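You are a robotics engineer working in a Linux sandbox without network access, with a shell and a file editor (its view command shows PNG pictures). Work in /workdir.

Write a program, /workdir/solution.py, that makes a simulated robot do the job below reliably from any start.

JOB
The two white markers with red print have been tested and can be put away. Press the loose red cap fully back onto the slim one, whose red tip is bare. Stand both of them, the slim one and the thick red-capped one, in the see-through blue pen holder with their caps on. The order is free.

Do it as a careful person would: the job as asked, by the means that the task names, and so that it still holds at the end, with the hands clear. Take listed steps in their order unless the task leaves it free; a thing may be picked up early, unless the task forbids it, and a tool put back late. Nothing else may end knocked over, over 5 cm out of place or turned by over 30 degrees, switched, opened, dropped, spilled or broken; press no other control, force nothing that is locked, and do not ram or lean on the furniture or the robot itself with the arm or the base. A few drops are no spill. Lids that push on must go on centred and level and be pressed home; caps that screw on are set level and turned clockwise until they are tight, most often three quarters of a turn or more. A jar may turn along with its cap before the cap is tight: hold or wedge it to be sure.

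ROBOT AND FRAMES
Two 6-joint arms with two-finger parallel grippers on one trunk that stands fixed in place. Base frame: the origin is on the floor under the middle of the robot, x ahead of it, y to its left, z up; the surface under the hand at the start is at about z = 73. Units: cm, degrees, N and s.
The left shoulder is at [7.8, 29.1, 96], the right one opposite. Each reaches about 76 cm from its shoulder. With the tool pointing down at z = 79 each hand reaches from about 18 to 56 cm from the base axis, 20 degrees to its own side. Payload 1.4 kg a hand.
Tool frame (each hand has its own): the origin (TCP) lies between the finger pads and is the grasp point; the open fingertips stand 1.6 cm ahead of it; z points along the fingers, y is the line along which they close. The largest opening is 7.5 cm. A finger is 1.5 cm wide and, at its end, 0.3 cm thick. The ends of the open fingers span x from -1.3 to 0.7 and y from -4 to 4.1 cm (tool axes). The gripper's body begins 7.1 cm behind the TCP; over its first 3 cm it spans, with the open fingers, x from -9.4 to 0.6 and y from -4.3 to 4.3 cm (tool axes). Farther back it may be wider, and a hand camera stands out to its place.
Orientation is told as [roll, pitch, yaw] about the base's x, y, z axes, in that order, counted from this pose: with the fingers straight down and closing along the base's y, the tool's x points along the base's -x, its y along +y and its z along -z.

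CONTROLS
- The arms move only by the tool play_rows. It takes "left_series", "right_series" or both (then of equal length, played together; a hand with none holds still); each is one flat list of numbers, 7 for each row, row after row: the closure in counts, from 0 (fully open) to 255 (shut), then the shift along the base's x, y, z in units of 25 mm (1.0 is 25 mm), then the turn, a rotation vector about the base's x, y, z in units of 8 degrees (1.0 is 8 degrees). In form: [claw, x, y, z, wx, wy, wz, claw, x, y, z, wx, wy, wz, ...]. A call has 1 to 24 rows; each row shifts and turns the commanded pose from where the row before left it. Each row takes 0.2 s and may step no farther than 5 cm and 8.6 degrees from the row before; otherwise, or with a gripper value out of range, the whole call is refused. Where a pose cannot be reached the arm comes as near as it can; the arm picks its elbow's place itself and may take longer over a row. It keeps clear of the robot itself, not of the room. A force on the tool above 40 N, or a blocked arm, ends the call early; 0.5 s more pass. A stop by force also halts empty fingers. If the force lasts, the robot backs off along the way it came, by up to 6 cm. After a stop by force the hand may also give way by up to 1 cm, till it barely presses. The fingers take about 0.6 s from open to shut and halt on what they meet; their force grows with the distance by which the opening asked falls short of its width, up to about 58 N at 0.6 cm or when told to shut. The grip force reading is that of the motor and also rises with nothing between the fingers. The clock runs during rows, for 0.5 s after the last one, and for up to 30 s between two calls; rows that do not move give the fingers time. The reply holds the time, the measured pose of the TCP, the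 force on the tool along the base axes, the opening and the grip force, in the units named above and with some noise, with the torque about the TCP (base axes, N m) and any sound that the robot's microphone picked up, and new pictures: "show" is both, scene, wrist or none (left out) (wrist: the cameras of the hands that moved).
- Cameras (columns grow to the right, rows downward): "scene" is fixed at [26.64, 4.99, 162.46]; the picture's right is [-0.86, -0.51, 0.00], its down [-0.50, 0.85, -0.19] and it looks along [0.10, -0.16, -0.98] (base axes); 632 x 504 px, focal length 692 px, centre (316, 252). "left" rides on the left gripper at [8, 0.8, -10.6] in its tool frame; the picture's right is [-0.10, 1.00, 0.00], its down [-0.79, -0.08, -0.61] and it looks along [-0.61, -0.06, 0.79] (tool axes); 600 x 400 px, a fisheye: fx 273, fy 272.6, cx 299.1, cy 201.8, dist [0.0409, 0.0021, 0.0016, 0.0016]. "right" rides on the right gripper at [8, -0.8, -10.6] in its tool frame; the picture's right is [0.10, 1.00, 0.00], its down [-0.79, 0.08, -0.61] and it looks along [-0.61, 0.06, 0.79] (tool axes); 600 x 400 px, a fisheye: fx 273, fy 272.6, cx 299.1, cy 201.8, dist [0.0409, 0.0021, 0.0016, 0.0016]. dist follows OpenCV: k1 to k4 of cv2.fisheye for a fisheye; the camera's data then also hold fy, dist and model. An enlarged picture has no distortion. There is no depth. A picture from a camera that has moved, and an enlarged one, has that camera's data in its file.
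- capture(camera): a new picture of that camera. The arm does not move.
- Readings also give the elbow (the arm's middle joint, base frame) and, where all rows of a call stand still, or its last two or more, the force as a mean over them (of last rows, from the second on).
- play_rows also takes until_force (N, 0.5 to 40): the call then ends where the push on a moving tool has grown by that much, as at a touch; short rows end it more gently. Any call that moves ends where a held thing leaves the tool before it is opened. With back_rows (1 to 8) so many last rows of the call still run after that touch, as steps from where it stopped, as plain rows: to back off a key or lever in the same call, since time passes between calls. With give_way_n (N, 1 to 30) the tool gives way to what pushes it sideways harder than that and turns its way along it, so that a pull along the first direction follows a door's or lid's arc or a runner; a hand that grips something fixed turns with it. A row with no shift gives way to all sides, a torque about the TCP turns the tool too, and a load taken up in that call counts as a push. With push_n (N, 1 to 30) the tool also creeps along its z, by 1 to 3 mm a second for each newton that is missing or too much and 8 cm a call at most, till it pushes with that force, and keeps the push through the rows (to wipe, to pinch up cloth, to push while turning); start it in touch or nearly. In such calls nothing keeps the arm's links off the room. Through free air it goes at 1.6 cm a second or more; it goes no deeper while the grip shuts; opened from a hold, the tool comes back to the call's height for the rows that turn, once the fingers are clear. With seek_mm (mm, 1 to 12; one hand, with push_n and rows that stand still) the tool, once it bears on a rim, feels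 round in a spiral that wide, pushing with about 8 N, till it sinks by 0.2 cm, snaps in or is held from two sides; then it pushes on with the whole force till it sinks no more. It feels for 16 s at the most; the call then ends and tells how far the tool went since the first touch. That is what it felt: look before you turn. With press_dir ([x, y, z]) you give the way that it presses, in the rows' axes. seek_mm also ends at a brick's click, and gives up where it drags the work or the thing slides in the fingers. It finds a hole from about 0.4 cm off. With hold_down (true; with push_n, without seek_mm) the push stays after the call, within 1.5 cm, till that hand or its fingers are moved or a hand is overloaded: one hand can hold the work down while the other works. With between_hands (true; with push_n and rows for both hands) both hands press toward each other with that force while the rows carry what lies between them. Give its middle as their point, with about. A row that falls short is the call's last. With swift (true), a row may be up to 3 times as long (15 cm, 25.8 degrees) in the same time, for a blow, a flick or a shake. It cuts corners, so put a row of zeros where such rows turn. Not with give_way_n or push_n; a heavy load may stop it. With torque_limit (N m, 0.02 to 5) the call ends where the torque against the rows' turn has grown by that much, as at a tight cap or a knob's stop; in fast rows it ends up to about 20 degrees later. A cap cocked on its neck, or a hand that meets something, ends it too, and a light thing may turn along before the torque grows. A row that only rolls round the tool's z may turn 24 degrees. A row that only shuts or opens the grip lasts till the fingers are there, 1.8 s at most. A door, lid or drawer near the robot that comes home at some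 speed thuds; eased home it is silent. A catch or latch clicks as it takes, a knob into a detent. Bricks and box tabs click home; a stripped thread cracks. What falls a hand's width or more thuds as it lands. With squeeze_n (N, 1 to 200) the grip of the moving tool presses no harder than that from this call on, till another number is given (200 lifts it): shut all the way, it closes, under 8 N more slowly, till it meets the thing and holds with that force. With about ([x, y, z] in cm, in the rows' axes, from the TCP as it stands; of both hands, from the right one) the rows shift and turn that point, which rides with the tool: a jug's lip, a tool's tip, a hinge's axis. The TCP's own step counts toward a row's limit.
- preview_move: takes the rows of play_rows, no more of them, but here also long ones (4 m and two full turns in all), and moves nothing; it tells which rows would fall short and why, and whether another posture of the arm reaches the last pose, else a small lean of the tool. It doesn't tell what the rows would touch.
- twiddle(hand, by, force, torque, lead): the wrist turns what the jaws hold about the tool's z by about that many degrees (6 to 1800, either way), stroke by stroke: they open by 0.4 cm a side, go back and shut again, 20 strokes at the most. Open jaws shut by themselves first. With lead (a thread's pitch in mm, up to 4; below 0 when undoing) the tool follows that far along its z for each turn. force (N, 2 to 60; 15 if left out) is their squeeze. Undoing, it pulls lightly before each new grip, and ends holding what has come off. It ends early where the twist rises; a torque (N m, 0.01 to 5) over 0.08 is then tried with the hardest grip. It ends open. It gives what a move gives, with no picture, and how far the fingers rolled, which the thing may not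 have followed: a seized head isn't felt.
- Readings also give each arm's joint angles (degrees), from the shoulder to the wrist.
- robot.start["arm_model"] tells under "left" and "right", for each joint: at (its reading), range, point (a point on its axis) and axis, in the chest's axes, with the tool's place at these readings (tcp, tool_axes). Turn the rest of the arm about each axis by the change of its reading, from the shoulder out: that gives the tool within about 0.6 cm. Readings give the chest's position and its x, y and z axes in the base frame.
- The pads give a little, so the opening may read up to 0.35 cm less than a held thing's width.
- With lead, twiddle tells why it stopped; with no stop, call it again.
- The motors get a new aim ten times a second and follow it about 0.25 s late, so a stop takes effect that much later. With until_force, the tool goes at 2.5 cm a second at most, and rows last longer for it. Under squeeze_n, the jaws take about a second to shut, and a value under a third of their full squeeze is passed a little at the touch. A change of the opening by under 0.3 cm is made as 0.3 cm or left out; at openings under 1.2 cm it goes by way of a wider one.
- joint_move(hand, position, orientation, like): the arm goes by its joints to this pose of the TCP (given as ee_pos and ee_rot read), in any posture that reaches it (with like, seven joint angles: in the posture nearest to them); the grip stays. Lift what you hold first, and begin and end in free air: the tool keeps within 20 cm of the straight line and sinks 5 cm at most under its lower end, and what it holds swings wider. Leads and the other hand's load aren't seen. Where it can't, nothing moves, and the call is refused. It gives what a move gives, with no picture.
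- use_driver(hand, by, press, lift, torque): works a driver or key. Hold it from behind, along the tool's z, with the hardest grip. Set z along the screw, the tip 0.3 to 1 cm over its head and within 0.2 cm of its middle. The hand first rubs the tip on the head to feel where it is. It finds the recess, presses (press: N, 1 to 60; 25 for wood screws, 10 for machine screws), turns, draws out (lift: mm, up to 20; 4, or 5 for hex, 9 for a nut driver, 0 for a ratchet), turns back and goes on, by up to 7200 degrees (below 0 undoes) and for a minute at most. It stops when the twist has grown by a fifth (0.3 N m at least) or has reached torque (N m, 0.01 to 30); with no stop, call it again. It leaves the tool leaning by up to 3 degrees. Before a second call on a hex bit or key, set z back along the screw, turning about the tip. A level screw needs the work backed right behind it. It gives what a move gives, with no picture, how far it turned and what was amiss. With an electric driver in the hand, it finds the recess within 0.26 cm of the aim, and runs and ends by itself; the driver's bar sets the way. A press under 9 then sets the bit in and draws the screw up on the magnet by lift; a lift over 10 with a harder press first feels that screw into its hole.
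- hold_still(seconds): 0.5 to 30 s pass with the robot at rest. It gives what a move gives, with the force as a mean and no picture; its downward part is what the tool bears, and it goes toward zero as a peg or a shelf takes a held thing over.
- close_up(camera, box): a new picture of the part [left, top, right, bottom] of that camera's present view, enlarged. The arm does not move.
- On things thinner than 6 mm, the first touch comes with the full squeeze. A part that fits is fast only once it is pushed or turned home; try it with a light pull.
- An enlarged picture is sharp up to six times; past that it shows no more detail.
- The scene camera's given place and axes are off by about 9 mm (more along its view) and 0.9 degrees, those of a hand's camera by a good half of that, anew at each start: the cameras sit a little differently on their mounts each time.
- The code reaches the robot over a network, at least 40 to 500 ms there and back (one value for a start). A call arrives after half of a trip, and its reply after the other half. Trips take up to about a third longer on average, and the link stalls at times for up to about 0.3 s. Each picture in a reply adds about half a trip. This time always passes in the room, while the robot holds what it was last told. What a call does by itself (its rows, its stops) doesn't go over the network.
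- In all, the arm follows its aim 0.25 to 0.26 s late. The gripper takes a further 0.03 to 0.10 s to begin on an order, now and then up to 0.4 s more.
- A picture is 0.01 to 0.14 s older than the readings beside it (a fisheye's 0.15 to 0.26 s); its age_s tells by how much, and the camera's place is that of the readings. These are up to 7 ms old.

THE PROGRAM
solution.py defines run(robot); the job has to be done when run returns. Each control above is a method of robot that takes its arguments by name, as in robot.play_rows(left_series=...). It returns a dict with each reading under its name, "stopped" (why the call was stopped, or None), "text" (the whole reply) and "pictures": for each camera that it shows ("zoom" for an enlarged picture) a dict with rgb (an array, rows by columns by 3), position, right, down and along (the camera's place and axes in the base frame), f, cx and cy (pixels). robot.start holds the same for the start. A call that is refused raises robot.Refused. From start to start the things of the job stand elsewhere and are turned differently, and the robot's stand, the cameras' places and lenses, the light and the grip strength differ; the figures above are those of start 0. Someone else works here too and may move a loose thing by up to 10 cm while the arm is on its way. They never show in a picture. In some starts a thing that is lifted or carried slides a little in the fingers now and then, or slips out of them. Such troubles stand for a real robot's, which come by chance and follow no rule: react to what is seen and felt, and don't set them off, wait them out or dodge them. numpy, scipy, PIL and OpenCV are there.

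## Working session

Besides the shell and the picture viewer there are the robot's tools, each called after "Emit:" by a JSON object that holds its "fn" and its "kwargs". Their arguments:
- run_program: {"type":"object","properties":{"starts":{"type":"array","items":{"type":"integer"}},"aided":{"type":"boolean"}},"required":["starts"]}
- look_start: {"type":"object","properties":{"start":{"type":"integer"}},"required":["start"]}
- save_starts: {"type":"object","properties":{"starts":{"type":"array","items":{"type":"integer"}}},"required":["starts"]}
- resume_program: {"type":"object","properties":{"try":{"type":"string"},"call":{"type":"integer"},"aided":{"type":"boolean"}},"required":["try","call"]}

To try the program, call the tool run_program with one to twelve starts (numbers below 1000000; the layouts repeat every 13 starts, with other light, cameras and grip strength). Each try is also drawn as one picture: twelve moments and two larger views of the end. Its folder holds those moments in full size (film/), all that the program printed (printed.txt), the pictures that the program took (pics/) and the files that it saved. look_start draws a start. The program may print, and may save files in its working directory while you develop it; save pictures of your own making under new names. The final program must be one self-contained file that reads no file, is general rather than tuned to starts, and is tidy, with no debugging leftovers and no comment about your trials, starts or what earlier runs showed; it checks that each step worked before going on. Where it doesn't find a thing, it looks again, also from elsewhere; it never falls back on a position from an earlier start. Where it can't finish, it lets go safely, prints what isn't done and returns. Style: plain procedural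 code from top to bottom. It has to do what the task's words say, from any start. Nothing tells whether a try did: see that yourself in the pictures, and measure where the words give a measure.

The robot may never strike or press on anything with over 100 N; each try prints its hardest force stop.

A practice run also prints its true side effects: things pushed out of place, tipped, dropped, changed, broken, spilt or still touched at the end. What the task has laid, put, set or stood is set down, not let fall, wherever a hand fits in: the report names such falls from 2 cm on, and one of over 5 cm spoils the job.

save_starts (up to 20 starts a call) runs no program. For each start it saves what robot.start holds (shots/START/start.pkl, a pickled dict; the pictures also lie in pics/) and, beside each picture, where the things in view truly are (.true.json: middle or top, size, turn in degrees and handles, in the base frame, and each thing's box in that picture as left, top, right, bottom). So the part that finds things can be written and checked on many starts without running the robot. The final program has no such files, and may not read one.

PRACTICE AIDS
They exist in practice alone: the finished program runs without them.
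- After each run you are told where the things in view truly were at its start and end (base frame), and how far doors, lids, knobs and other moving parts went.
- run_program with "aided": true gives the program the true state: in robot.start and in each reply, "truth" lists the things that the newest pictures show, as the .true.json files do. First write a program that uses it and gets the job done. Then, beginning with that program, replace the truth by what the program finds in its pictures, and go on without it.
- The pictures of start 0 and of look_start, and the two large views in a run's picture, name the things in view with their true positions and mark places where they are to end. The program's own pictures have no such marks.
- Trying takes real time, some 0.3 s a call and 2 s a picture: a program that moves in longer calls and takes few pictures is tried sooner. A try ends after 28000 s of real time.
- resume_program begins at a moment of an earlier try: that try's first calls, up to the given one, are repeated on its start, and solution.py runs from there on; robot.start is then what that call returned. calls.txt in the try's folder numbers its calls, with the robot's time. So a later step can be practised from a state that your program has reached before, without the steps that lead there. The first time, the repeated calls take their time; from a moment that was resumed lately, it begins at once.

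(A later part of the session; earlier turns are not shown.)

```bash
cd /workdir && cat src/c_motion.py src/d_look.py
```

```text
# ---------------------------------------------------------------- the arms

PAD = np.array([-0.3, 0.0, 1.0])  # tool frame: where the fingertips hold a round thing
OPENING = 4.0  # of the fingers, to take a thing or let it go


def link_angles(arm, pose):
    """The six angles of the arm's links for a pose of the tool; NaN out of reach."""
    p, R = pose
    wrist = p + R @ arm["wrist"] - arm["base"]
    bearing = np.arctan2(wrist[1], wrist[0])
    out = np.array([np.cos(bearing), np.sin(bearing), 0.0])
    z = R[:, 2]
    pitch = np.arctan2(z @ out, z[2]) % (2 * np.pi)
    upper, fore, last = arm["links"]
    r, h = wrist @ out - arm["shoulder"] - last * np.sin(pitch), wrist[2] - last * np.cos(pitch)
    d = np.hypot(r, h)
    if not abs(upper - fore) < d < upper + fore:
        return np.full(6, np.nan)
    shoulder = np.arctan2(r, h) - np.arccos((upper ** 2 + d ** 2 - fore ** 2) / (2 * upper * d))
    elbow = np.pi - np.arccos((upper ** 2 + fore ** 2 - d ** 2) / (2 * upper * fore))
    unrolled = out * np.cos(pitch) - UP * np.sin(pitch)
    swing = np.arcsin(np.clip(z[1] * out[0] - z[0] * out[1], -1, 1))
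    roll = np.arctan2(-unrolled @ R[:, 1], unrolled @ R[:, 0])
    return np.degrees([bearing, shoulder, elbow, pitch - shoulder - elbow, swing, roll])


def make_arm(start, hand):
    model = start["arm_model"][hand]
    chest, origin = np.array(start["chest axes"]).T, np.array(start["chest position"])
    points = np.array(model["point"])[JOINTS] @ chest.T + origin
    axes = unit(np.array(model["axis"])[JOINTS] @ chest.T)
    pose = chest @ model["tcp"] + origin, Rotation.from_matrix(chest @ np.array(model["tool_axes"]).T).as_matrix()
    wrist, z = points[5] + axes[5] * ((points[4] - points[5]) @ axes[5]), pose[1][:, 2]
    arm = {"at": np.array(model["at"])[JOINTS], "range": np.array(model["range"])[JOINTS], "points": points,
           "axes": axes, "pose": pose, "wrist": pose[1].T @ (wrist - pose[0]),
           "base": np.r_[points[0, :2], points[1, 2]], "shoulder": np.linalg.norm((points[1] - points[0])[:2]),
           "links": np.linalg.norm(np.diff([points[1], points[2], points[3], wrist], axis=0), axis=1),
           "sign": np.sign([axes[0, 2], 1, 1, 1, axes[4] @ np.cross(z, axes[1]), axes[5] @ z])}
    arm["zero"] = arm["at"] - arm["sign"] * link_angles(arm, pose)
    return arm


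def joints_for(hand, pose):
    arm = state["arm"][hand]
    return arm["zero"] + arm["sign"] * link_angles(arm, pose)


def chain(hand, joints):
    """The tool's pose at these joint angles, and each joint's place and axis."""
    arm = state["arm"][hand]
    turns = Rotation.from_rotvec(arm["axes"] * np.radians(joints - arm["at"])[:, None]).as_matrix()
    R, t, points, axes = np.eye(3), np.zeros(3), [], []
    for point, axis, Q in zip(arm["points"], arm["axes"], turns):
        points.append(R @ point + t)
        axes.append(R @ axis)
        R, t = R @ Q, t + R @ (point - Q @ point)
    return (R @ arm["pose"][0] + t, R @ arm["pose"][1]), np.array(points), np.array(axes)


def joint_margin(hand, pose):
    """Degrees to the nearest joint limit or to a stretched elbow."""
    joints, limits = joints_for(hand, pose), state["arm"][hand]["range"]
    margins = np.minimum(joints - limits[:, 0], limits[:, 1] - joints) - [0, 0, 24, 0, 0, 0]
    return -99.0 if np.isnan(margins).any() else float(margins.min())


def hand_pose(hand):
    reply = state["reply"]
    R = Rotation.from_euler("xyz", reply[hand + "_ee_rot"], degrees=True).as_matrix() @ DOWN
    return np.array(reply[hand + "_ee_pos"], float), R


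def finger_gap(hand):
    return float(state["reply"][hand + "_finger_gap"])


def in_hand(hand):
    """The held thing in the base frame."""
    return to_base(state["held"][hand], hand_pose(hand))


def raised(pose, height):
    return pose[0] + UP * height, pose[1]


def other_hand(hand):
    return HANDS[1 - HANDS.index(hand)]


# ---------------------------------------------------------------- keeping clear

def hand_spheres(gap, held=None):
    """The hand as spheres (x, y, z, radius) in the tool frame; the first two are the fingertips."""
    finger = [(-0.3, 1.0, 0.3), (0.0, -0.5, 0.5), (-1.2, -0.5, 0.5), (-0.1, -2.3, 0.75), (-2.6, -2.3, 0.6),
              (-0.4, -4.2, 1.05), (-2.6, -4.2, 1.0), (-4.8, -4.2, 0.9)] + [(x, -6.1, 1.3) for x in (-0.6, -3.1, -5.6, -8.1)]
    spheres = [(x, side * (gap / 2 + r), z, r) for x, z, r in finger for side in (-1, 1)]
    spheres += [(x, y, -8.4, 1.5) for x in (-0.8, -3.2, -5.6, -8.0) for y in (-2.9, 0, 2.9)]
    spheres += [(-4.4, 0, -12, 3.5), (-4.4, 0, -16.6, 5), (-4.4, 0, -23, 6), (2, 0, -12.5, 1.3), (5, 0, -12, 1.3), (8.6, 0, -11.4, 2.4)]
    if held:
        spheres += [(*along(held, s), RADIUS[held["name"]]) for s in np.linspace(0.5, LENGTH[held["name"]] - 0.5, 7)]
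    return np.array(spheres)


def placed_spheres(spheres, pose):
    return pose[0] + spheres[:, :3] @ pose[1].T, spheres[:, 3]


def outside(out, over):
    """The distance to a block for points so far out from its side and over its top."""
    return np.where((out > 0) & (over > 0), np.hypot(out, over), np.maximum(out, over))


def clearance(points, radii, ignore=None):
    """The least distance from these spheres to the robot's plate, the wall, the holder and the job's things."""
    distances = [outside(points[:, 0] - PLATE_EDGE, points[:, 2] - PLATE_TOP), points[:, 1] - RIGHT_LIMIT]
    if state["holder"]:
        top = state["holder"]["top"]
        distances.append(outside(np.linalg.norm((points - top)[:, :2], axis=1) - HOLDER_RADIUS, points[:, 2] - RIM))
        for offset in state["stored"].values():
            distances.append(segment_distance(points, top + offset, top + offset + 1.7 * UP) - 2.0)
    for name, thing in state["things"].items():
        if name != ignore:
            distances.append(segment_distance(points, *ends(thing)) - RADIUS[name])
    return float(np.min(np.array(distances) - radii))


def distance_between(first, second):
    """The least distance between two sets of placed spheres."""
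    return float(np.min(np.linalg.norm(first[0][:, None] - second[0], axis=2) - first[1][:, None] - second[1]))


# ---------------------------------------------------------------- moving

def play(hand, poses, rest=0, **options):
    """Take the aim through these poses, a row for each. False if the arm stopped short or lost what it held."""
    rows, (p0, R0) = [], state["aim"][hand]
    for p, R in poses:
        rows.append([state["claw"][hand], *((p - p0) / 2.5), *(turn_vector(R @ R0.T) / 8)])
        p0, R0 = p, R
    rows += [[state["claw"][hand], 0, 0, 0, 0, 0, 0]] * rest
    for i in range(0, len(rows), 24):
        series = [float(v) for row in rows[i:i + 24] for v in row]
        reply = state["reply"] = state["robot"].play_rows(**{hand + "_series": series}, **options)
        state["snapped"] |= "snap" in reply["text"]
        state["aim"][hand] = poses[min(i + 24, len(poses)) - 1] if poses else (p0, R0)
        debug_reply(hand, reply)
        dropped = [side for side in HANDS if state["held"][side] and finger_gap(side) < 0.6]
        for side in dropped:
            state["held"][side] = None
            debug("DROPPED", side)
        if reply["stopped"] or "out of reach" in reply["text"]:
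            state["aim"][hand] = hand_pose(hand)
            return False
        if dropped:
            return False
    return True


def move(hand, pose, step=2.0):
    """Take the aim along a straight line."""
    p0, R0 = state["aim"][hand]
    shift, swing = pose[0] - p0, turn_vector(pose[1] @ R0.T)
    n = int(max(np.linalg.norm(shift) / step, np.linalg.norm(swing) / 6)) + 1
    return play(hand, [(p0 + shift * i / n, Rotation.from_rotvec(np.radians(swing) * i / n).as_matrix() @ R0)
                       for i in range(1, n + 1)])


def steer(hand, pose, step=1.0):
    """Move the aim by as much as the measured pose is off the wanted one."""
    (p, R), (aim_p, aim_R) = hand_pose(hand), state["aim"][hand]
    return move(hand, (aim_p + pose[0] - p, pose[1] @ R.T @ aim_R), step)


def settle(hand, pose, tolerance=0.12, tries=4):
    """Bring the measured pose to the wanted one, against the joints' friction."""
    for _ in range(tries):
        p, R = hand_pose(hand)
        if np.linalg.norm(pose[0] - p) < tolerance and np.linalg.norm(turn_vector(pose[1] @ R.T)) < 8 * tolerance:
            break
        if not steer(hand, pose) or np.linalg.norm(state["aim"][hand][0] - hand_pose(hand)[0]) > 2.0:
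            return False
    return True


def set_opening(hand, gap):
    """The fingers go to this opening with the hand's next move."""
    state["claw"][hand] = 255 * max(0.0, 1 - gap / 7.5)


def grip(hand, gap, squeeze=200):
    """Open the fingers to gap, or shut them with 0."""
    set_opening(hand, gap)
    play(hand, [], 2, squeeze_n=squeeze)


def joint_path(hand, poses):
    """Row-sized steps from pose to pose, even in the joints; None if one is out of reach."""
    path = []
    for a, b in zip(poses, poses[1:]):
        qa, qb = joints_for(hand, a), joints_for(hand, b)
        if np.isnan(qa + qb).any():
            return None
        if np.abs(qb - qa).max() < 0.01:
            continue
        n = int(max(np.abs(qb - qa).max() / 9, np.linalg.norm(b[0] - a[0]) / 3.5)) + 1
        while True:
            leg = [chain(hand, qa + (qb - qa) * i / n)[0] for i in range(1, n)] + [b]
            if all(np.linalg.norm(d[0] - c[0]) < 3.8 and np.trace(d[1] @ c[1].T) > 1 + 2 * np.cos(np.radians(8.4))
                   for c, d in zip([a] + leg, leg)):
                break
            n += 1 + n // 10
        path += leg
    return path


def lifted(hand, pose, spheres, floor):
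    """The pose raised till all of the hand is above floor, drawn toward the shoulder if reach needs it."""
    points, radii = placed_spheres(spheres, pose)
    p, R = raised(pose, max(0.0, floor - np.min(points[:, 2] - radii)))
    inward = unit(across(state["arm"][hand]["base"] - p, UP))
    options = [(p + inward * d, R) for d in (0, 2, 4, 7, 10, 14, -3, -6)]
    return next((o for o in options if joint_margin(hand, o) > 0), pose)


def parking_pose(hand):
    side = 1 if hand == "left" else -1
    place = [31.0, side * 24.0, 88.0] if state["held"][hand] else [25.0, side * 30.0, 95.0]
    return np.array(place), turn([0, 1, 0], -10) @ DOWN


def travel(hand, goal):
    """Go to a pose over the things on the desk, by the shortest of a few ways that keeps clear."""
    if joint_margin(hand, goal) < 0:
        return False
    start, other = state["aim"][hand], other_hand(hand)
    spheres = hand_spheres(max(finger_gap(hand), 7.5 * (1 - state["claw"][hand] / 255)), state["held"][hand])
    neighbour = placed_spheres(hand_spheres(finger_gap(other), state["held"][other]), hand_pose(other))

    def room(pose):
        points, radii = placed_spheres(spheres, pose)
        return np.array([clearance(points, radii), distance_between((points, radii), neighbour),
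                         np.min(points[:, 2] - radii) - DESK - 6])

    wanted = np.minimum(3.0, np.minimum(room(start), room(goal)) - 0.3)
    best, best_room = None, -np.inf
    for floor, detour in [(9, 0), (13, 0), (18, 0), (24, 0), (18, 1)]:
        stops = [start, lifted(hand, start, spheres, DESK + floor)] + [raised(parking_pose(hand), 6)] * detour
        path = joint_path(hand, stops + [lifted(hand, goal, spheres, DESK + floor), goal])
        if path is not None:
            spare = min(np.min(room(pose) - wanted) for pose in [start] + path)
            if spare > best_room:
                best, best_room = path, spare
            if spare >= 0:
                break
    debug("travel", hand, goal[0], "rows", best and len(best), "spare", best_room)
    return best_room > -1.5 and play(hand, best)


def park(hand):
    if not state["held"][hand]:
        set_opening(hand, max(OPENING, finger_gap(hand)))
    if np.linalg.norm(state["aim"][hand][0] - parking_pose(hand)[0]) > 1 and not travel(hand, parking_pose(hand)):
        move(hand, raised(hand_pose(hand), 5))
        travel(hand, parking_pose(hand))


def lower(hand, pose, beyond, step=0.4):
    """Go straight down to the pose and at most `beyond` farther, till something bears the hand.

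    Returns how far above the pose the hand came to rest; None if the arm was stopped."""
    free_lags = []
    while True:
        before = hand_pose(hand)[0]
        if before[2] < pose[0][2] - beyond:
            return float(before[2] - pose[0][2])
        aim_p, aim_R = state["aim"][hand]
        usual = np.median(free_lags) if free_lags else 0.25
        correction = np.clip(0.6 * (pose[0] - before), -0.25, 0.25) * [1, 1, 0] * (before[2] - aim_p[2] < usual + 0.3)
        if not move(hand, (aim_p + correction - UP * step, aim_R)):
            return None
        height = hand_pose(hand)[0][2]
        lag = height - state["aim"][hand][0][2]
        if before[2] - height > 0.6 * step:
            free_lags.append(lag)
        if lag > 1.6 or (before[2] - height < 0.4 * step and lag > max(0.75, usual + 0.5)):
            return float(height - pose[0][2])


def pushing_aim(hand, pose, point, force):
    """The aim that makes the soft joints hold the pose while the hand pushes at a point with that force (N)."""
    joints = joints_for(hand, pose)
    (p0, R0), places, axes = chain(hand, joints)
    torques = np.cross(axes, (point - places) / 100) @ force
    p, R = chain(hand, joints + np.degrees(torques / STIFFNESS))[0]
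    return pose[0] + p - p0, R @ R0.T @ pose[1]


# ---------------------------------------------------------------- looking

def look(camera):
    reply = state["robot"].capture(camera=camera)
    debug_count(reply)
    return make_view(reply["pictures"][camera])


def camera_view(camera, pose=None):
    """A camera's data as it stands now, or with its hand at that pose."""
    view = state["cameras"][camera]
    if camera not in HANDS:
        return view
    (p, R), (offset, axes) = pose or hand_pose(camera), state["lens"][camera]
    right, down, ahead = axes @ R.T
    return dict(view, position=p + R @ offset, right=right, down=down, along=ahead)


def look_closely(camera, points, margin):
    """An enlarged view of these points, with margin (cm) all round; the plain view if they fill it."""
    view, points = camera_view(camera), np.array(points)
    pixels, size = project(view, points), np.array(view["rgb"].shape[1::-1])
    pad = margin / pixel_size(view, points.mean(0))
    low, high = np.maximum(pixels.min(0) - pad, 0), np.minimum(pixels.max(0) + pad, size)
    if np.min(high - low) < 12 or np.max(high - low) > 330:
        return look(camera)
    reply = state["robot"].close_up(camera=camera, box=[int(v) for v in (*low, *high)])
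    debug_count(reply)
    return make_view(reply["pictures"]["zoom"])


def viewing_pose(hand, target, bearing, slope, distance):
    """The pose from which the hand's camera sees the target along that bearing, looking down at that slope."""
    def sight(degrees):
        return heading(bearing) * np.cos(np.radians(degrees)) - UP * np.sin(np.radians(degrees))

    offset, axes = state["lens"][hand]
    ahead, right = sight(slope - 20), heading(bearing + 90)
    R = Rotation.from_matrix(np.array([right, np.cross(ahead, right), ahead]).T @ axes).as_matrix()
    return target - distance * sight(slope) - R @ offset, R


def on_desk(thing, view):
    """The thing slid along the line of sight to where it rests on the desk."""
    name, ray = thing["name"], middle(thing) - view["position"]
    height, axis = (LENGTH[name] / 2, UP) if stands(thing) else (RADIUS[name], unit(across(thing["axis"], UP)))
    centre = view["position"] + ray * (DESK + height - view["position"][2]) / ray[2]
    return make_thing(name, centre - axis * LENGTH[name] / 2, axis, thing["score"])


def is_taken(view, guess):
    """Is the guess's red part just the sight of another thing that is known?"""
    pixel = project(view, along(guess, LENGTH[guess["name"]] - (0.4 if guess["name"] == "bare" else 2.1)))
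    known = [ends(thing) for thing in state["things"].values()]
    known += [ends(in_hand(hand)) for hand in HANDS if state["held"][hand]]
    reaches = [1.3] * len(known)
    if state["stored"] and state["holder"]:
        known.append([state["holder"]["top"] - 8 * UP, state["holder"]["top"] + 2 * UP])
        reaches.append(HOLDER_RADIUS)
    return any(segment_distance(pixel, *project(view, line)) * pixel_size(view, line[1]) < reach
               for line, reach in zip(known, reaches))


def find_thing(camera, view, name):
    """The thing as it lies or stands on the desk; None if this camera does not show it."""
    guesses = rough_guesses(view, name, False) + (rough_guesses(view, name, True) if name == "cap" else [])
    guesses = sorted((g for g in guesses if g["score"] > 0.2 and not is_taken(view, g)), key=lambda g: -g["score"])
    fits = []
    for guess in guesses[:4]:
        if fits and max(fit["score"] for fit in fits) > SURE:
            break
        close = look_closely(camera, ends(guess), 2.5)
        fit = fit_thing(close, guess, [0.6, 0.5, 0.8], [2 if stands(guess) else 6, 2], [0.4, 0.2, 0.1])
        fits.append(on_desk(mouth_first(close, fit) if name == "cap" and not stands(fit) else fit, close))
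        debug("   find", camera, "rough", guess["score"], show(fits[-1]))
    return max((fit for fit in fits if fit["score"] > SEEN), key=lambda fit: fit["score"], default=None)


def find_holder(camera, view):
    for spot in blue_spots(view):
        close = look_closely(camera, [spot], 9)
        holder = fit_holder(close, spot, 4, 3 if camera in HANDS else 0.7)
        debug("   holder", holder)
        if holder["score"] > HOLDER_SEEN:
            ray = holder["top"] - close["position"]
            return dict(holder, top=holder["top"] + ray * (RIM - holder["top"][2]) / ray[2])
    return None


def lookouts():
    """Poses from which the hands' cameras see the working part of the desk."""
    return [(hand, viewing_pose(hand, np.array([x, y, DESK]), bearing, 60, 32))
            for hand, x, y, bearing in [("right", 46, -12, 20), ("left", 46, 8, -25), ("right", 56, -8, 25), ("left", 54, 18, -10)]]


def survey(names, wanted):
    """Look for the holder and these things with the scene camera; if a wanted one is missing, with the hands' too."""
    for hand in HANDS:
        park(hand)
    state["things"], state["holder"] = {}, None
    for camera, pose in [("scene", None)] + lookouts():
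        if pose and not travel(camera, pose):
            continue
        view = look(camera)
        state["holder"] = state["holder"] or find_holder(camera, view)
        for name in names:
            thing = state["things"].get(name) or find_thing(camera, view, name)
            if thing:
                state["things"][name] = thing
        if pose:
            park(camera)
        else:
            state["free"] = free_desk(view, state["things"].values())
        if state["holder"] and all(name in state["things"] for name in wanted):
            return


def check_grip(hand):
    """Measure how the held thing sits in the fingers. False if it is not there."""
    if not state["held"][hand]:
        return False
    pose = hand_pose(hand)
    guess = to_base(state["held"][hand], pose)
    view = look_closely(hand, ends(guess), 2)
    fit = fit_thing(view, guess, [0.6, 0.25, 0.2], [1.5, 3], [0.4, 0.2, 0.1, 0.05], normal=pose[1][:, 1])
    debug("   grip", hand, state["held"][hand], "->", to_tool(fit, pose), "gap", finger_gap(hand))
    if fit["score"] > HELD:
        state["held"][hand] = to_tool(fit, pose)
    return fit["score"] > HELD
```

```bash
cd /workdir && cat src/f_job.py src/g_run.py
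```

```text
# ---------------------------------------------------------------- taking and putting down

def pick(hand, held, side):
    """Take a thing off the desk with that grip, guided by the hand's camera."""
    name = held["name"]
    thing = state["things"][name]
    set_opening(hand, OPENING)
    if not travel(hand, raised(placing_pose(held, thing["foot"], thing["axis"], side), 7)):
        return False
    for spread, bands in [(1.3, [0.9, 0.5, 0.25, 0.12]), (0.4, [0.4, 0.2, 0.1, 0.06])]:
        view = look_closely(hand, ends(thing), 2.5 + 2 * spread)
        thing = fit_thing(view, thing, [spread, spread, 0.6] if not stands(thing) else [0.6, spread, spread],
                          [3, 3] if stands(thing) else [2 + 2 * spread, 2], bands)
        debug("   pick", show(thing), "at", hand_pose(hand)[0])
        if thing["score"] < SEEN:
            return False
        pose = placing_pose(held, thing["foot"], thing["axis"], side)
        if not steer(hand, raised(pose, 3 if spread > 1 else 1.5), 1.5):
            return False
    if not settle(hand, raised(pose, 1.5), 0.25, 2):
        return False
    if stands(thing):
        arrived = steer(hand, pose) and settle(hand, pose, 0.2, 2)
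        grip(hand, 0 if arrived else OPENING, 20)
    else:
        height = lower(hand, pose, 1.3)
        debug("   touch", height)
        arrived = height is not None and height < 1.0
        arrived = arrived and move(hand, raised(state["aim"][hand], 0.3))
    if arrived:
        grip(hand, 0)
    debug("   gap", finger_gap(hand))
    if not arrived or abs(finger_gap(hand) - 2 * RADIUS[name] + 0.1) > 0.35:
        grip(hand, OPENING)
        move(hand, raised(hand_pose(hand), 5))
        return False
    del state["things"][name]
    state["held"][hand] = held
    move(hand, raised(hand_pose(hand), 4.5), 1.5)
    if state["held"][hand] and not check_grip(hand):
        set_down(hand, pose)
    return state["held"][hand] is not None


def set_down(hand, pose):
    """From just above the pose, lower the held thing till the desk bears it, let go and rise."""
    steer(hand, raised(pose, 1.8))
    height = lower(hand, pose, 1.5)
    debug("   set down", height)
    move(hand, raised(state["aim"][hand], 0.4))
    state["held"][hand] = None
    grip(hand, OPENING)
    move(hand, raised(hand_pose(hand), 5), 1.5)


def put_down(hand, grips):
    """Put the held thing on a free part of the desk, if possible where one of the grips can take it."""
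    place = best_place(hand, grips)
    debug("put down", place and place[0])
    if place and travel(hand, raised(place[1], 4)):
        set_down(hand, place[1])
    return not state["held"][hand]


def take(name, grips):
    """Take the thing with one of the grips. Where none can reach it, lay it better for the next attempt."""
    thing = state["things"][name]
    grasp = best_grasp(thing, grips)
    debug("take", name, grasp)
    if grasp:
        return pick(*grasp[1:])
    holds = [(2.6, 100), (2.6, 112)] if stands(thing) else [(LENGTH[name] * part, slope) for part in (0.35, 0.5, 0.65)
                                                           for slope in (-15, 0, 20, 160, 180, 195)]
    grasp = best_grasp(thing, [(0.0, hand, grip_at(name, *hold)) for hand in HANDS if not state["held"][hand] for hold in holds])
    debug("stage", name, grasp)
    if grasp and pick(*grasp[1:]):
        put_down(grasp[1], grips)
    return False


def holding(name):
    """The hand that holds the thing, if any."""
    return next((hand for hand in HANDS if state["held"][hand] and state["held"][hand]["name"] == name), None)


def find_again(wanted):
    """Survey the desk for all that should lie on it. True if the holder and the wanted things are known."""
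    names = [name for name in ("thick", "slim") if name not in state["stored"] and (name == "thick" or state["capped"])]
    names += [] if state["capped"] else ["bare", "cap"]
    survey([name for name in names if not holding(name)], [name for name in wanted if not holding(name)])
    debug("SURVEY", state["holder"] and state["holder"]["top"], [show(t) for t in state["things"].values()])
    debug_truth("red ink", "slim permanent marker cap", "pen holder")
    return state["holder"] is not None and all(name in state["things"] or holding(name) for name in wanted)


# ---------------------------------------------------------------- the cap onto the slim marker

def take_marker_and_cap():
    """The cap into the left hand and the bare marker into the right."""
    if not find_again(["bare", "cap"]):
        return False
    if not holding("cap"):
        holds = [(2.6, 112), (2.6, 118)] if stands(state["things"]["cap"]) else [(3.0, 20), (3.0, 28)]
        if not take("cap", [(0.3 * i, "left", grip_at("cap", *hold)) for i, hold in enumerate(holds)]):
            return False
        park("left")
    if not holding("bare"):
        take("bare", [(0.0, "right", grip_at("bare", 7.5, 20))])
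    return holding("cap") == "left" and holding("bare") == "right"


def stand_marker(spot, side):
    """Stand the bare marker on its butt, still in the right hand, so that the desk takes the push."""
    if not (travel("right", raised(placing_pose(state["held"]["right"], spot, UP, side), 3)) and check_grip("right")):
        return False
    pose = placing_pose(state["held"]["right"], spot, UP, side)
    height = lower("right", pose, 1.5) if steer("right", raised(pose, 1.5)) else None
    debug("stand", height)
    return height is not None and abs(height) < 1.5


def bring_cap(side):
    """Bring the cap roughly over the nib, by the left hand's camera. Returns the marker as that camera has it."""
    marker = in_hand("right")
    pose = placing_pose(state["held"]["left"], along(marker, NIB + 3), UP, side)
    beyond = unit(across(-pose[1][:, 0], UP))  # from here the cap does not hide the nib from the camera
    if not (travel("left", (pose[0] + 1.2 * beyond, pose[1])) and check_grip("left")):
        return None
    view = look_closely("left", [along(marker, 8), along(marker, NIB)], 5)
    normal = np.cross(UP, along(marker, NIB) - view["position"])
    marker = fit_thing(view, marker, [0.9, 1.6, 1.6], [4, 2], [0.25, 0.15, 0.08, 0.05], normal, TIP)
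    debug("   nib for left", show(marker), "for right", show(in_hand("right")))
    if marker["score"] < SEEN:
        return None
    pose = placing_pose(state["held"]["left"], along(marker, NIB + 2.2), UP, side)
    return marker if settle("left", pose, 0.3, 2) else None


def sight_of_cap(camera, marker, cap, spread):
    """The marker and the cap as that hand's camera sees them, and the camera's place; None if it does not.

    What the camera's own hand holds is well known; the other thing is searched within spread."""
    view = look_closely(camera, [along(marker, 8.5), along(cap, 3)], 1 + 2 * spread)
    normal = np.cross(UP, along(marker, NIB) - view["position"])
    own, foreign = ([0.2, 0.15, 0.1], [1.5, 1]), ([spread] * 3, [4, 2])
    bands = [0.25, 0.15, 0.08, 0.04]
    marker = fit_thing(view, marker, *(own if camera == "right" else foreign), bands, normal, TIP)
    cap = fit_thing(view, cap, *(own if camera == "left" else foreign), bands, normal, (0, 1.9))
    debug("   sight", camera, show(marker), show(cap))
    return (marker, cap, view["position"]) if min(marker["score"], cap["score"]) > SEEN else None


def cap_by_both(sights):
    """The cap beside the right camera's marker. Each camera tells how the two are offset across its line of sight."""
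    rows, offsets, leans = [], [], []
    for camera, (marker, cap, eye) in sights.items():
        nib = along(marker, NIB)
        _, upward, sideways = frame(unit((nib if camera == "left" else cap["foot"]) - eye), UP).T
        rows += [sideways, 0.3 * upward]
        offsets += [row @ (cap["foot"] - nib) for row in rows[-2:]]
        leans.append(sideways @ (cap["axis"] - marker["axis"]))
    offset = np.linalg.lstsq(np.array(rows), np.array(offsets), rcond=None)[0]
    lean = np.linalg.lstsq(np.array(rows[::2]), np.array(leans), rcond=None)[0]
    debug("   offset", offset, "resid", np.array(rows) @ offset - offsets, "tilts", np.degrees(leans), "lean", np.degrees(lean))
    marker = sights["right"][0]
    return make_thing("cap", along(marker, NIB) + offset, marker["axis"] + lean)


def align_cap(marker_for_left, side):
    """Bring the cap's mouth just over the nib. Returns the left tool's pose for the cap home; None if it fails."""
    cap = in_hand("left")
    cap["foot"] += along(in_hand("right"), NIB) - along(marker_for_left, NIB)
    for spread in (0.7, 0.35, 0.35, 0.35, 0.35, 0.35):
        sights = {"right": sight_of_cap("right", in_hand("right"), cap, spread),
                  "left": sight_of_cap("left", marker_for_left, in_hand("left"), 0.35)}
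        if not all(sights.values()):
            return None
        marker, marker_for_left, cap = sights["right"][0], sights["left"][0], cap_by_both(sights)
        held = to_tool(cap, hand_pose("left"))
        offset = cap["foot"] - along(marker, NIB)
        miss, gap = np.linalg.norm(across(offset, marker["axis"])), offset @ marker["axis"]
        debug("align", "miss", miss, "gap", gap, "angle", angle(cap["axis"], marker["axis"]))
        debug_truth("red ink slim permanent marker", "slim permanent marker cap")
        if gap < 1.4 and miss < 0.25 and angle(cap["axis"], marker["axis"]) < 4:
            state["held"]["right"] = to_tool(marker, hand_pose("right"))
            return placing_pose(held, along(marker, SHOULDER), marker["axis"], side)
        if not settle("left", placing_pose(held, along(marker, NIB + 1), marker["axis"], side), 0.08):
            return None
        cap = to_base(held, hand_pose("left"))
    return None


def slide_cap(home, axis):
    """Lower the cap along the marker's axis till something bears it. True if that is close to home."""
    free_lags = []
    for _ in range(20):
        before, (aim_p, aim_R) = hand_pose("left")[0], state["aim"]["left"]
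        correction = np.clip(0.6 * across(home[0] - before, axis), -0.15, 0.15)
        if not move("left", (aim_p + correction - 0.4 * axis, aim_R)):
            return False
        place = hand_pose("left")[0]
        sunk, lag = (before - place) @ axis, (place - state["aim"]["left"][0]) @ axis
        debug("   slide", (place - home[0]) @ axis, across(place - home[0], axis), "lag", lag, "R", hand_pose("right")[0])
        if sunk > 0.24:
            free_lags.append(lag)
        if sunk < 0.16 and lag > max(0.7, np.median(free_lags or [0.25]) + 0.5):
            break
    return abs((hand_pose("left")[0] - home[0]) @ axis) < 1.4


def press_cap(axis):
    """Push the cap along the marker's axis, harder step by step till it is heard to snap, and ease off again."""
    start, mouth, drift = hand_pose("left"), in_hand("left")["foot"], np.zeros(3)
    for force in (8, 14, 20, 26, 32):
        offset = start[0] - hand_pose("left")[0]
        drift += 0.5 * across(offset, axis)
        pose = start[0] + drift - axis * (offset @ axis), start[1]
        if state["snapped"] or not move("left", pushing_aim("left", pose, mouth, -force * axis), 1.0):
            break
        debug("   press", force, hand_pose("left")[0] - start[0], turn_vector(hand_pose("left")[1] @ start[1].T), "F", state["reply"]["left_ft_force"], "R", hand_pose("right")[0])
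    debug_truth("red ink slim permanent marker", "slim permanent marker cap")
    move("left", start, 1.0)


def cap_on_marker():
    """The cap, if the right hand's camera shows it sitting on the marker that this hand holds."""
    marker = in_hand("right")
    guess = make_thing("cap", along(marker, SHOULDER + 0.3), marker["axis"])
    view = look_closely("right", [along(marker, 8), along(guess, CAP_LENGTH)], 1)
    normal = np.cross(UP, guess["foot"] - view["position"])
    cap = fit_thing(view, guess, [0.5, 0.1, 0.0], [2, 0], [0.4, 0.2, 0.1, 0.05], normal, (0, 1.2))
    debug("   seat", show(cap), (cap["foot"] - marker["foot"]) @ marker["axis"])
    return cap if cap["score"] > SEEN else None


def cap_marker():
    """One attempt to press the cap onto the slim marker and lay that down."""
    plan = take_marker_and_cap() and best_capping()
    debug("capping", plan)
    if not plan:
        return False
    _, spot, marker_side, cap_side = plan
    if not stand_marker(spot, marker_side):
        return False
    debug_save("align", plan=plan)
    marker = bring_cap(cap_side)
    home = marker and align_cap(marker, cap_side)
    state["snapped"] = False
    if home and slide_cap(home, in_hand("right")["axis"]):
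        press_cap(in_hand("right")["axis"])
    state["capped"] = bool(state["snapped"] and holding("bare") and cap_on_marker())
    if state["capped"]:
        state["held"] = {"left": None, "right": dict(state["held"]["right"], name="slim")}
        grip("left", OPENING)
    move("left", raised(hand_pose("left"), 5.5), 1.0)
    if state["capped"]:
        park("left")
        put_down("right", storing_grips("slim"))
    return state["capped"]


# ---------------------------------------------------------------- a marker into the holder

def sight_of_holder(hand, on_rim):
    """The holder as placed for the hand that carries the marker, seen by the other hand; None if it is not seen."""
    marker, top = in_hand(hand), state["holder"]["top"]
    view = look_closely(other_hand(hand), [top, *ends(marker)], 7)
    holder = fit_holder(view, top, 6, 3)
    ray = unit(holder["top"] - view["position"])
    guess = dict(marker, foot=marker["foot"] + holder["top"] - top)
    seen = fit_thing(view, guess, [1.0, 1.5, 1.0], [4, 2], [1.0, 0.5, 0.25, 0.12, 0.08], np.cross(UP, ray), (0, 11.0))
    debug("   watch", holder, show(seen), "own", show(marker))
    if holder["score"] < HOLDER_SEEN or seen["score"] < HELD:
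        return None
    top = marker["foot"] + holder["top"] - seen["foot"]
    depth = (marker["foot"][2] - top[2]) / ray[2] if on_rim else (RIM - top[2]) * ray[2]
    debug("   holder for hand", top, top + depth * ray, "butt", marker["foot"])
    debug_truth("red ink", "pen holder")
    return dict(holder, top=top + depth * ray)


def enter_holder(hand, offset, side):
    """Bring the marker's butt through the holder's rim. Returns the compartment's offset; None if it fails."""
    on_rim = False
    for _ in range(7):
        holder = sight_of_holder(hand, on_rim)
        if not holder or np.linalg.norm((holder["top"] - state["holder"]["top"])[:2]) > 4:
            return None
        state["holder"] = holder
        offset = min(compartments(holder), key=lambda other: np.linalg.norm(other - offset))
        pose = placing_pose(state["held"][hand], holder["top"] + offset, UP, side)
        miss = hand_pose(hand)[0] - pose[0]
        debug("enter", "miss", miss, "offset", offset)
        if on_rim and not move(hand, raised(hand_pose(hand), 1.5)):
            return None
        if on_rim or np.linalg.norm(miss[:2]) > 0.6 or miss[2] > 2.2:
            if not (steer(hand, raised(pose, max(miss[2], 1.3))) and settle(hand, raised(pose, 1.3), 0.2, 3)):
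                return None
            if not on_rim:
                continue
        height = lower(hand, pose, 1.5, 0.5)
        debug("   rim", height)
        if height is None:
            return None
        if height < -1.5:
            return offset
        on_rim = True
    return None


def stands_in_holder(camera, name):
    """Does the camera show the marker's cap standing out of its compartment?"""
    top = state["holder"]["top"]
    guess = make_thing(name, top + state["stored"][name] - (RIM - HOLDER_FLOOR) * UP, UP)
    view = look_closely(camera, [top, top + 4 * UP], 7)
    normal = np.cross(UP, top - view["position"])
    fit = fit_thing(view, guess, [1.2, 1.8, 1.0], [8, 5], [0.9, 0.5, 0.25, 0.12], normal, (10.3, LENGTH[name]))
    debug("   in holder", camera, show(fit))
    return fit["score"] > SEEN


def store_marker(name):
    """One attempt to stand a capped marker in the holder."""
    if not find_again([name]):
        return False
    if not holding(name) and not take(name, storing_grips(name)):
        return False
    hand = holding(name)
    watcher = other_hand(hand)
    plan = best_insertion(hand, state["held"][hand])
    debug("insertion", hand, plan)
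    if plan:
        _, offset, side = plan
        over = placing_pose(state["held"][hand], state["holder"]["top"] + offset + (5.5 if state["stored"] else 3) * UP, UP, side)
        plan = best_lookout(watcher, over)
        debug("lookout", plan)
    if not plan:
        put_down(hand, storing_grips(name))
        return False
    set_opening(watcher, 7.5)
    if not (travel(watcher, plan[1]) and travel(hand, over) and check_grip(hand)):
        return False
    debug_save("insert")
    offset = enter_holder(hand, offset, side)
    if offset is None:
        if state["held"][hand]:
            move(hand, (np.r_[hand_pose(hand)[0][:2], over[0][2]], hand_pose(hand)[1]))
        return False

    bottom = placing_pose(state["held"][hand], state["holder"]["top"] + offset - (RIM - HOLDER_FLOOR) * UP, UP, side)
    for height in (6.5, 4, 1.5):
        if not steer(hand, raised(bottom, height)) or hand_pose(hand)[0][2] > bottom[0][2] + height + 0.8:
            break
    height = lower(hand, bottom, 1.5)
    debug("   floor", height)
    if state["held"][hand] and hand_pose(hand)[0][2] > bottom[0][2] + 1.8:
        move(hand, (np.r_[hand_pose(hand)[0][:2], over[0][2]], hand_pose(hand)[1]))
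        return False
    move(hand, raised(state["aim"][hand], 0.5))
    state["held"][hand] = None
    state["stored"][name] = offset
    grip(hand, OPENING - 0.8)
    p, R = hand_pose(hand)
    move(hand, (p - 5 * R[:, 2] + UP, R), 1.0)
    if stands_in_holder(watcher, name):
        return True
    return name not in look_for_strays([name])


def look_for_strays(names):
    """Which of these markers lie on the desk after all? They no longer count as stored."""
    survey(names, [])
    for name in state["things"]:
        state["stored"].pop(name, None)
    return list(state["things"])


# ---------------------------------------------------------------- the job

def begin(robot):
    start = robot.start
    state.clear()
    state.update(robot=robot, reply=start, cameras=start["pictures"], things={}, holder=None, free=None,
                 stored={}, capped=False, snapped=False, failures=0, dice=np.random.default_rng(0),
                 arm={}, aim={}, claw={}, lens={}, held=dict.fromkeys(HANDS))
    for hand in HANDS:
        picture = start["pictures"][hand]
        p, R = state["aim"][hand] = hand_pose(hand)
        state["arm"][hand] = make_arm(start, hand)
        state["claw"][hand] = 0
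        state["lens"][hand] = R.T @ (picture["position"] - p), camera_axes(picture) @ R


def attempt(tries, step, *arguments):
    """Try a step till it works, so many times at most."""
    for failures in range(tries):
        state["failures"] = failures
        try:
            if step(*arguments):
                return True
        except state["robot"].Refused as refusal:
            print("A call was refused:", refusal)
        debug("FAILED", step.__name__, arguments)
    return False


def empty_hands():
    """Put down what the hands still hold: on a free part of the desk, else right below."""
    for hand in HANDS:
        if state["held"][hand] and not attempt(3, put_down, hand, []):
            lowest = min(end[2] for end in ends(in_hand(hand)))
            set_down(hand, raised(hand_pose(hand), DESK + 0.5 - lowest))
        park(hand)


def run(robot):
    begin(robot)
    for _ in range(ROUNDS):
        if "thick" not in state["stored"]:
            attempt(TRIES, store_marker, "thick")
            empty_hands()
        if not state["capped"] and not attempt(TRIES, cap_marker):
            empty_hands()
        if state["capped"] and "slim" not in state["stored"]:
            attempt(TRIES, store_marker, "slim")
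            empty_hands()
        look_for_strays(list(state["stored"]))
        if len(state["stored"]) == 2:
            break
    debug_truth("red ink", "slim permanent marker cap", "pen holder")
    if not state["capped"]:
        print("Not done: the cap is not on the slim marker.")
    for name in ("thick", "slim"):
        if name not in state["stored"]:
            print(f"Not done: the {name} marker does not stand in the holder.")
```

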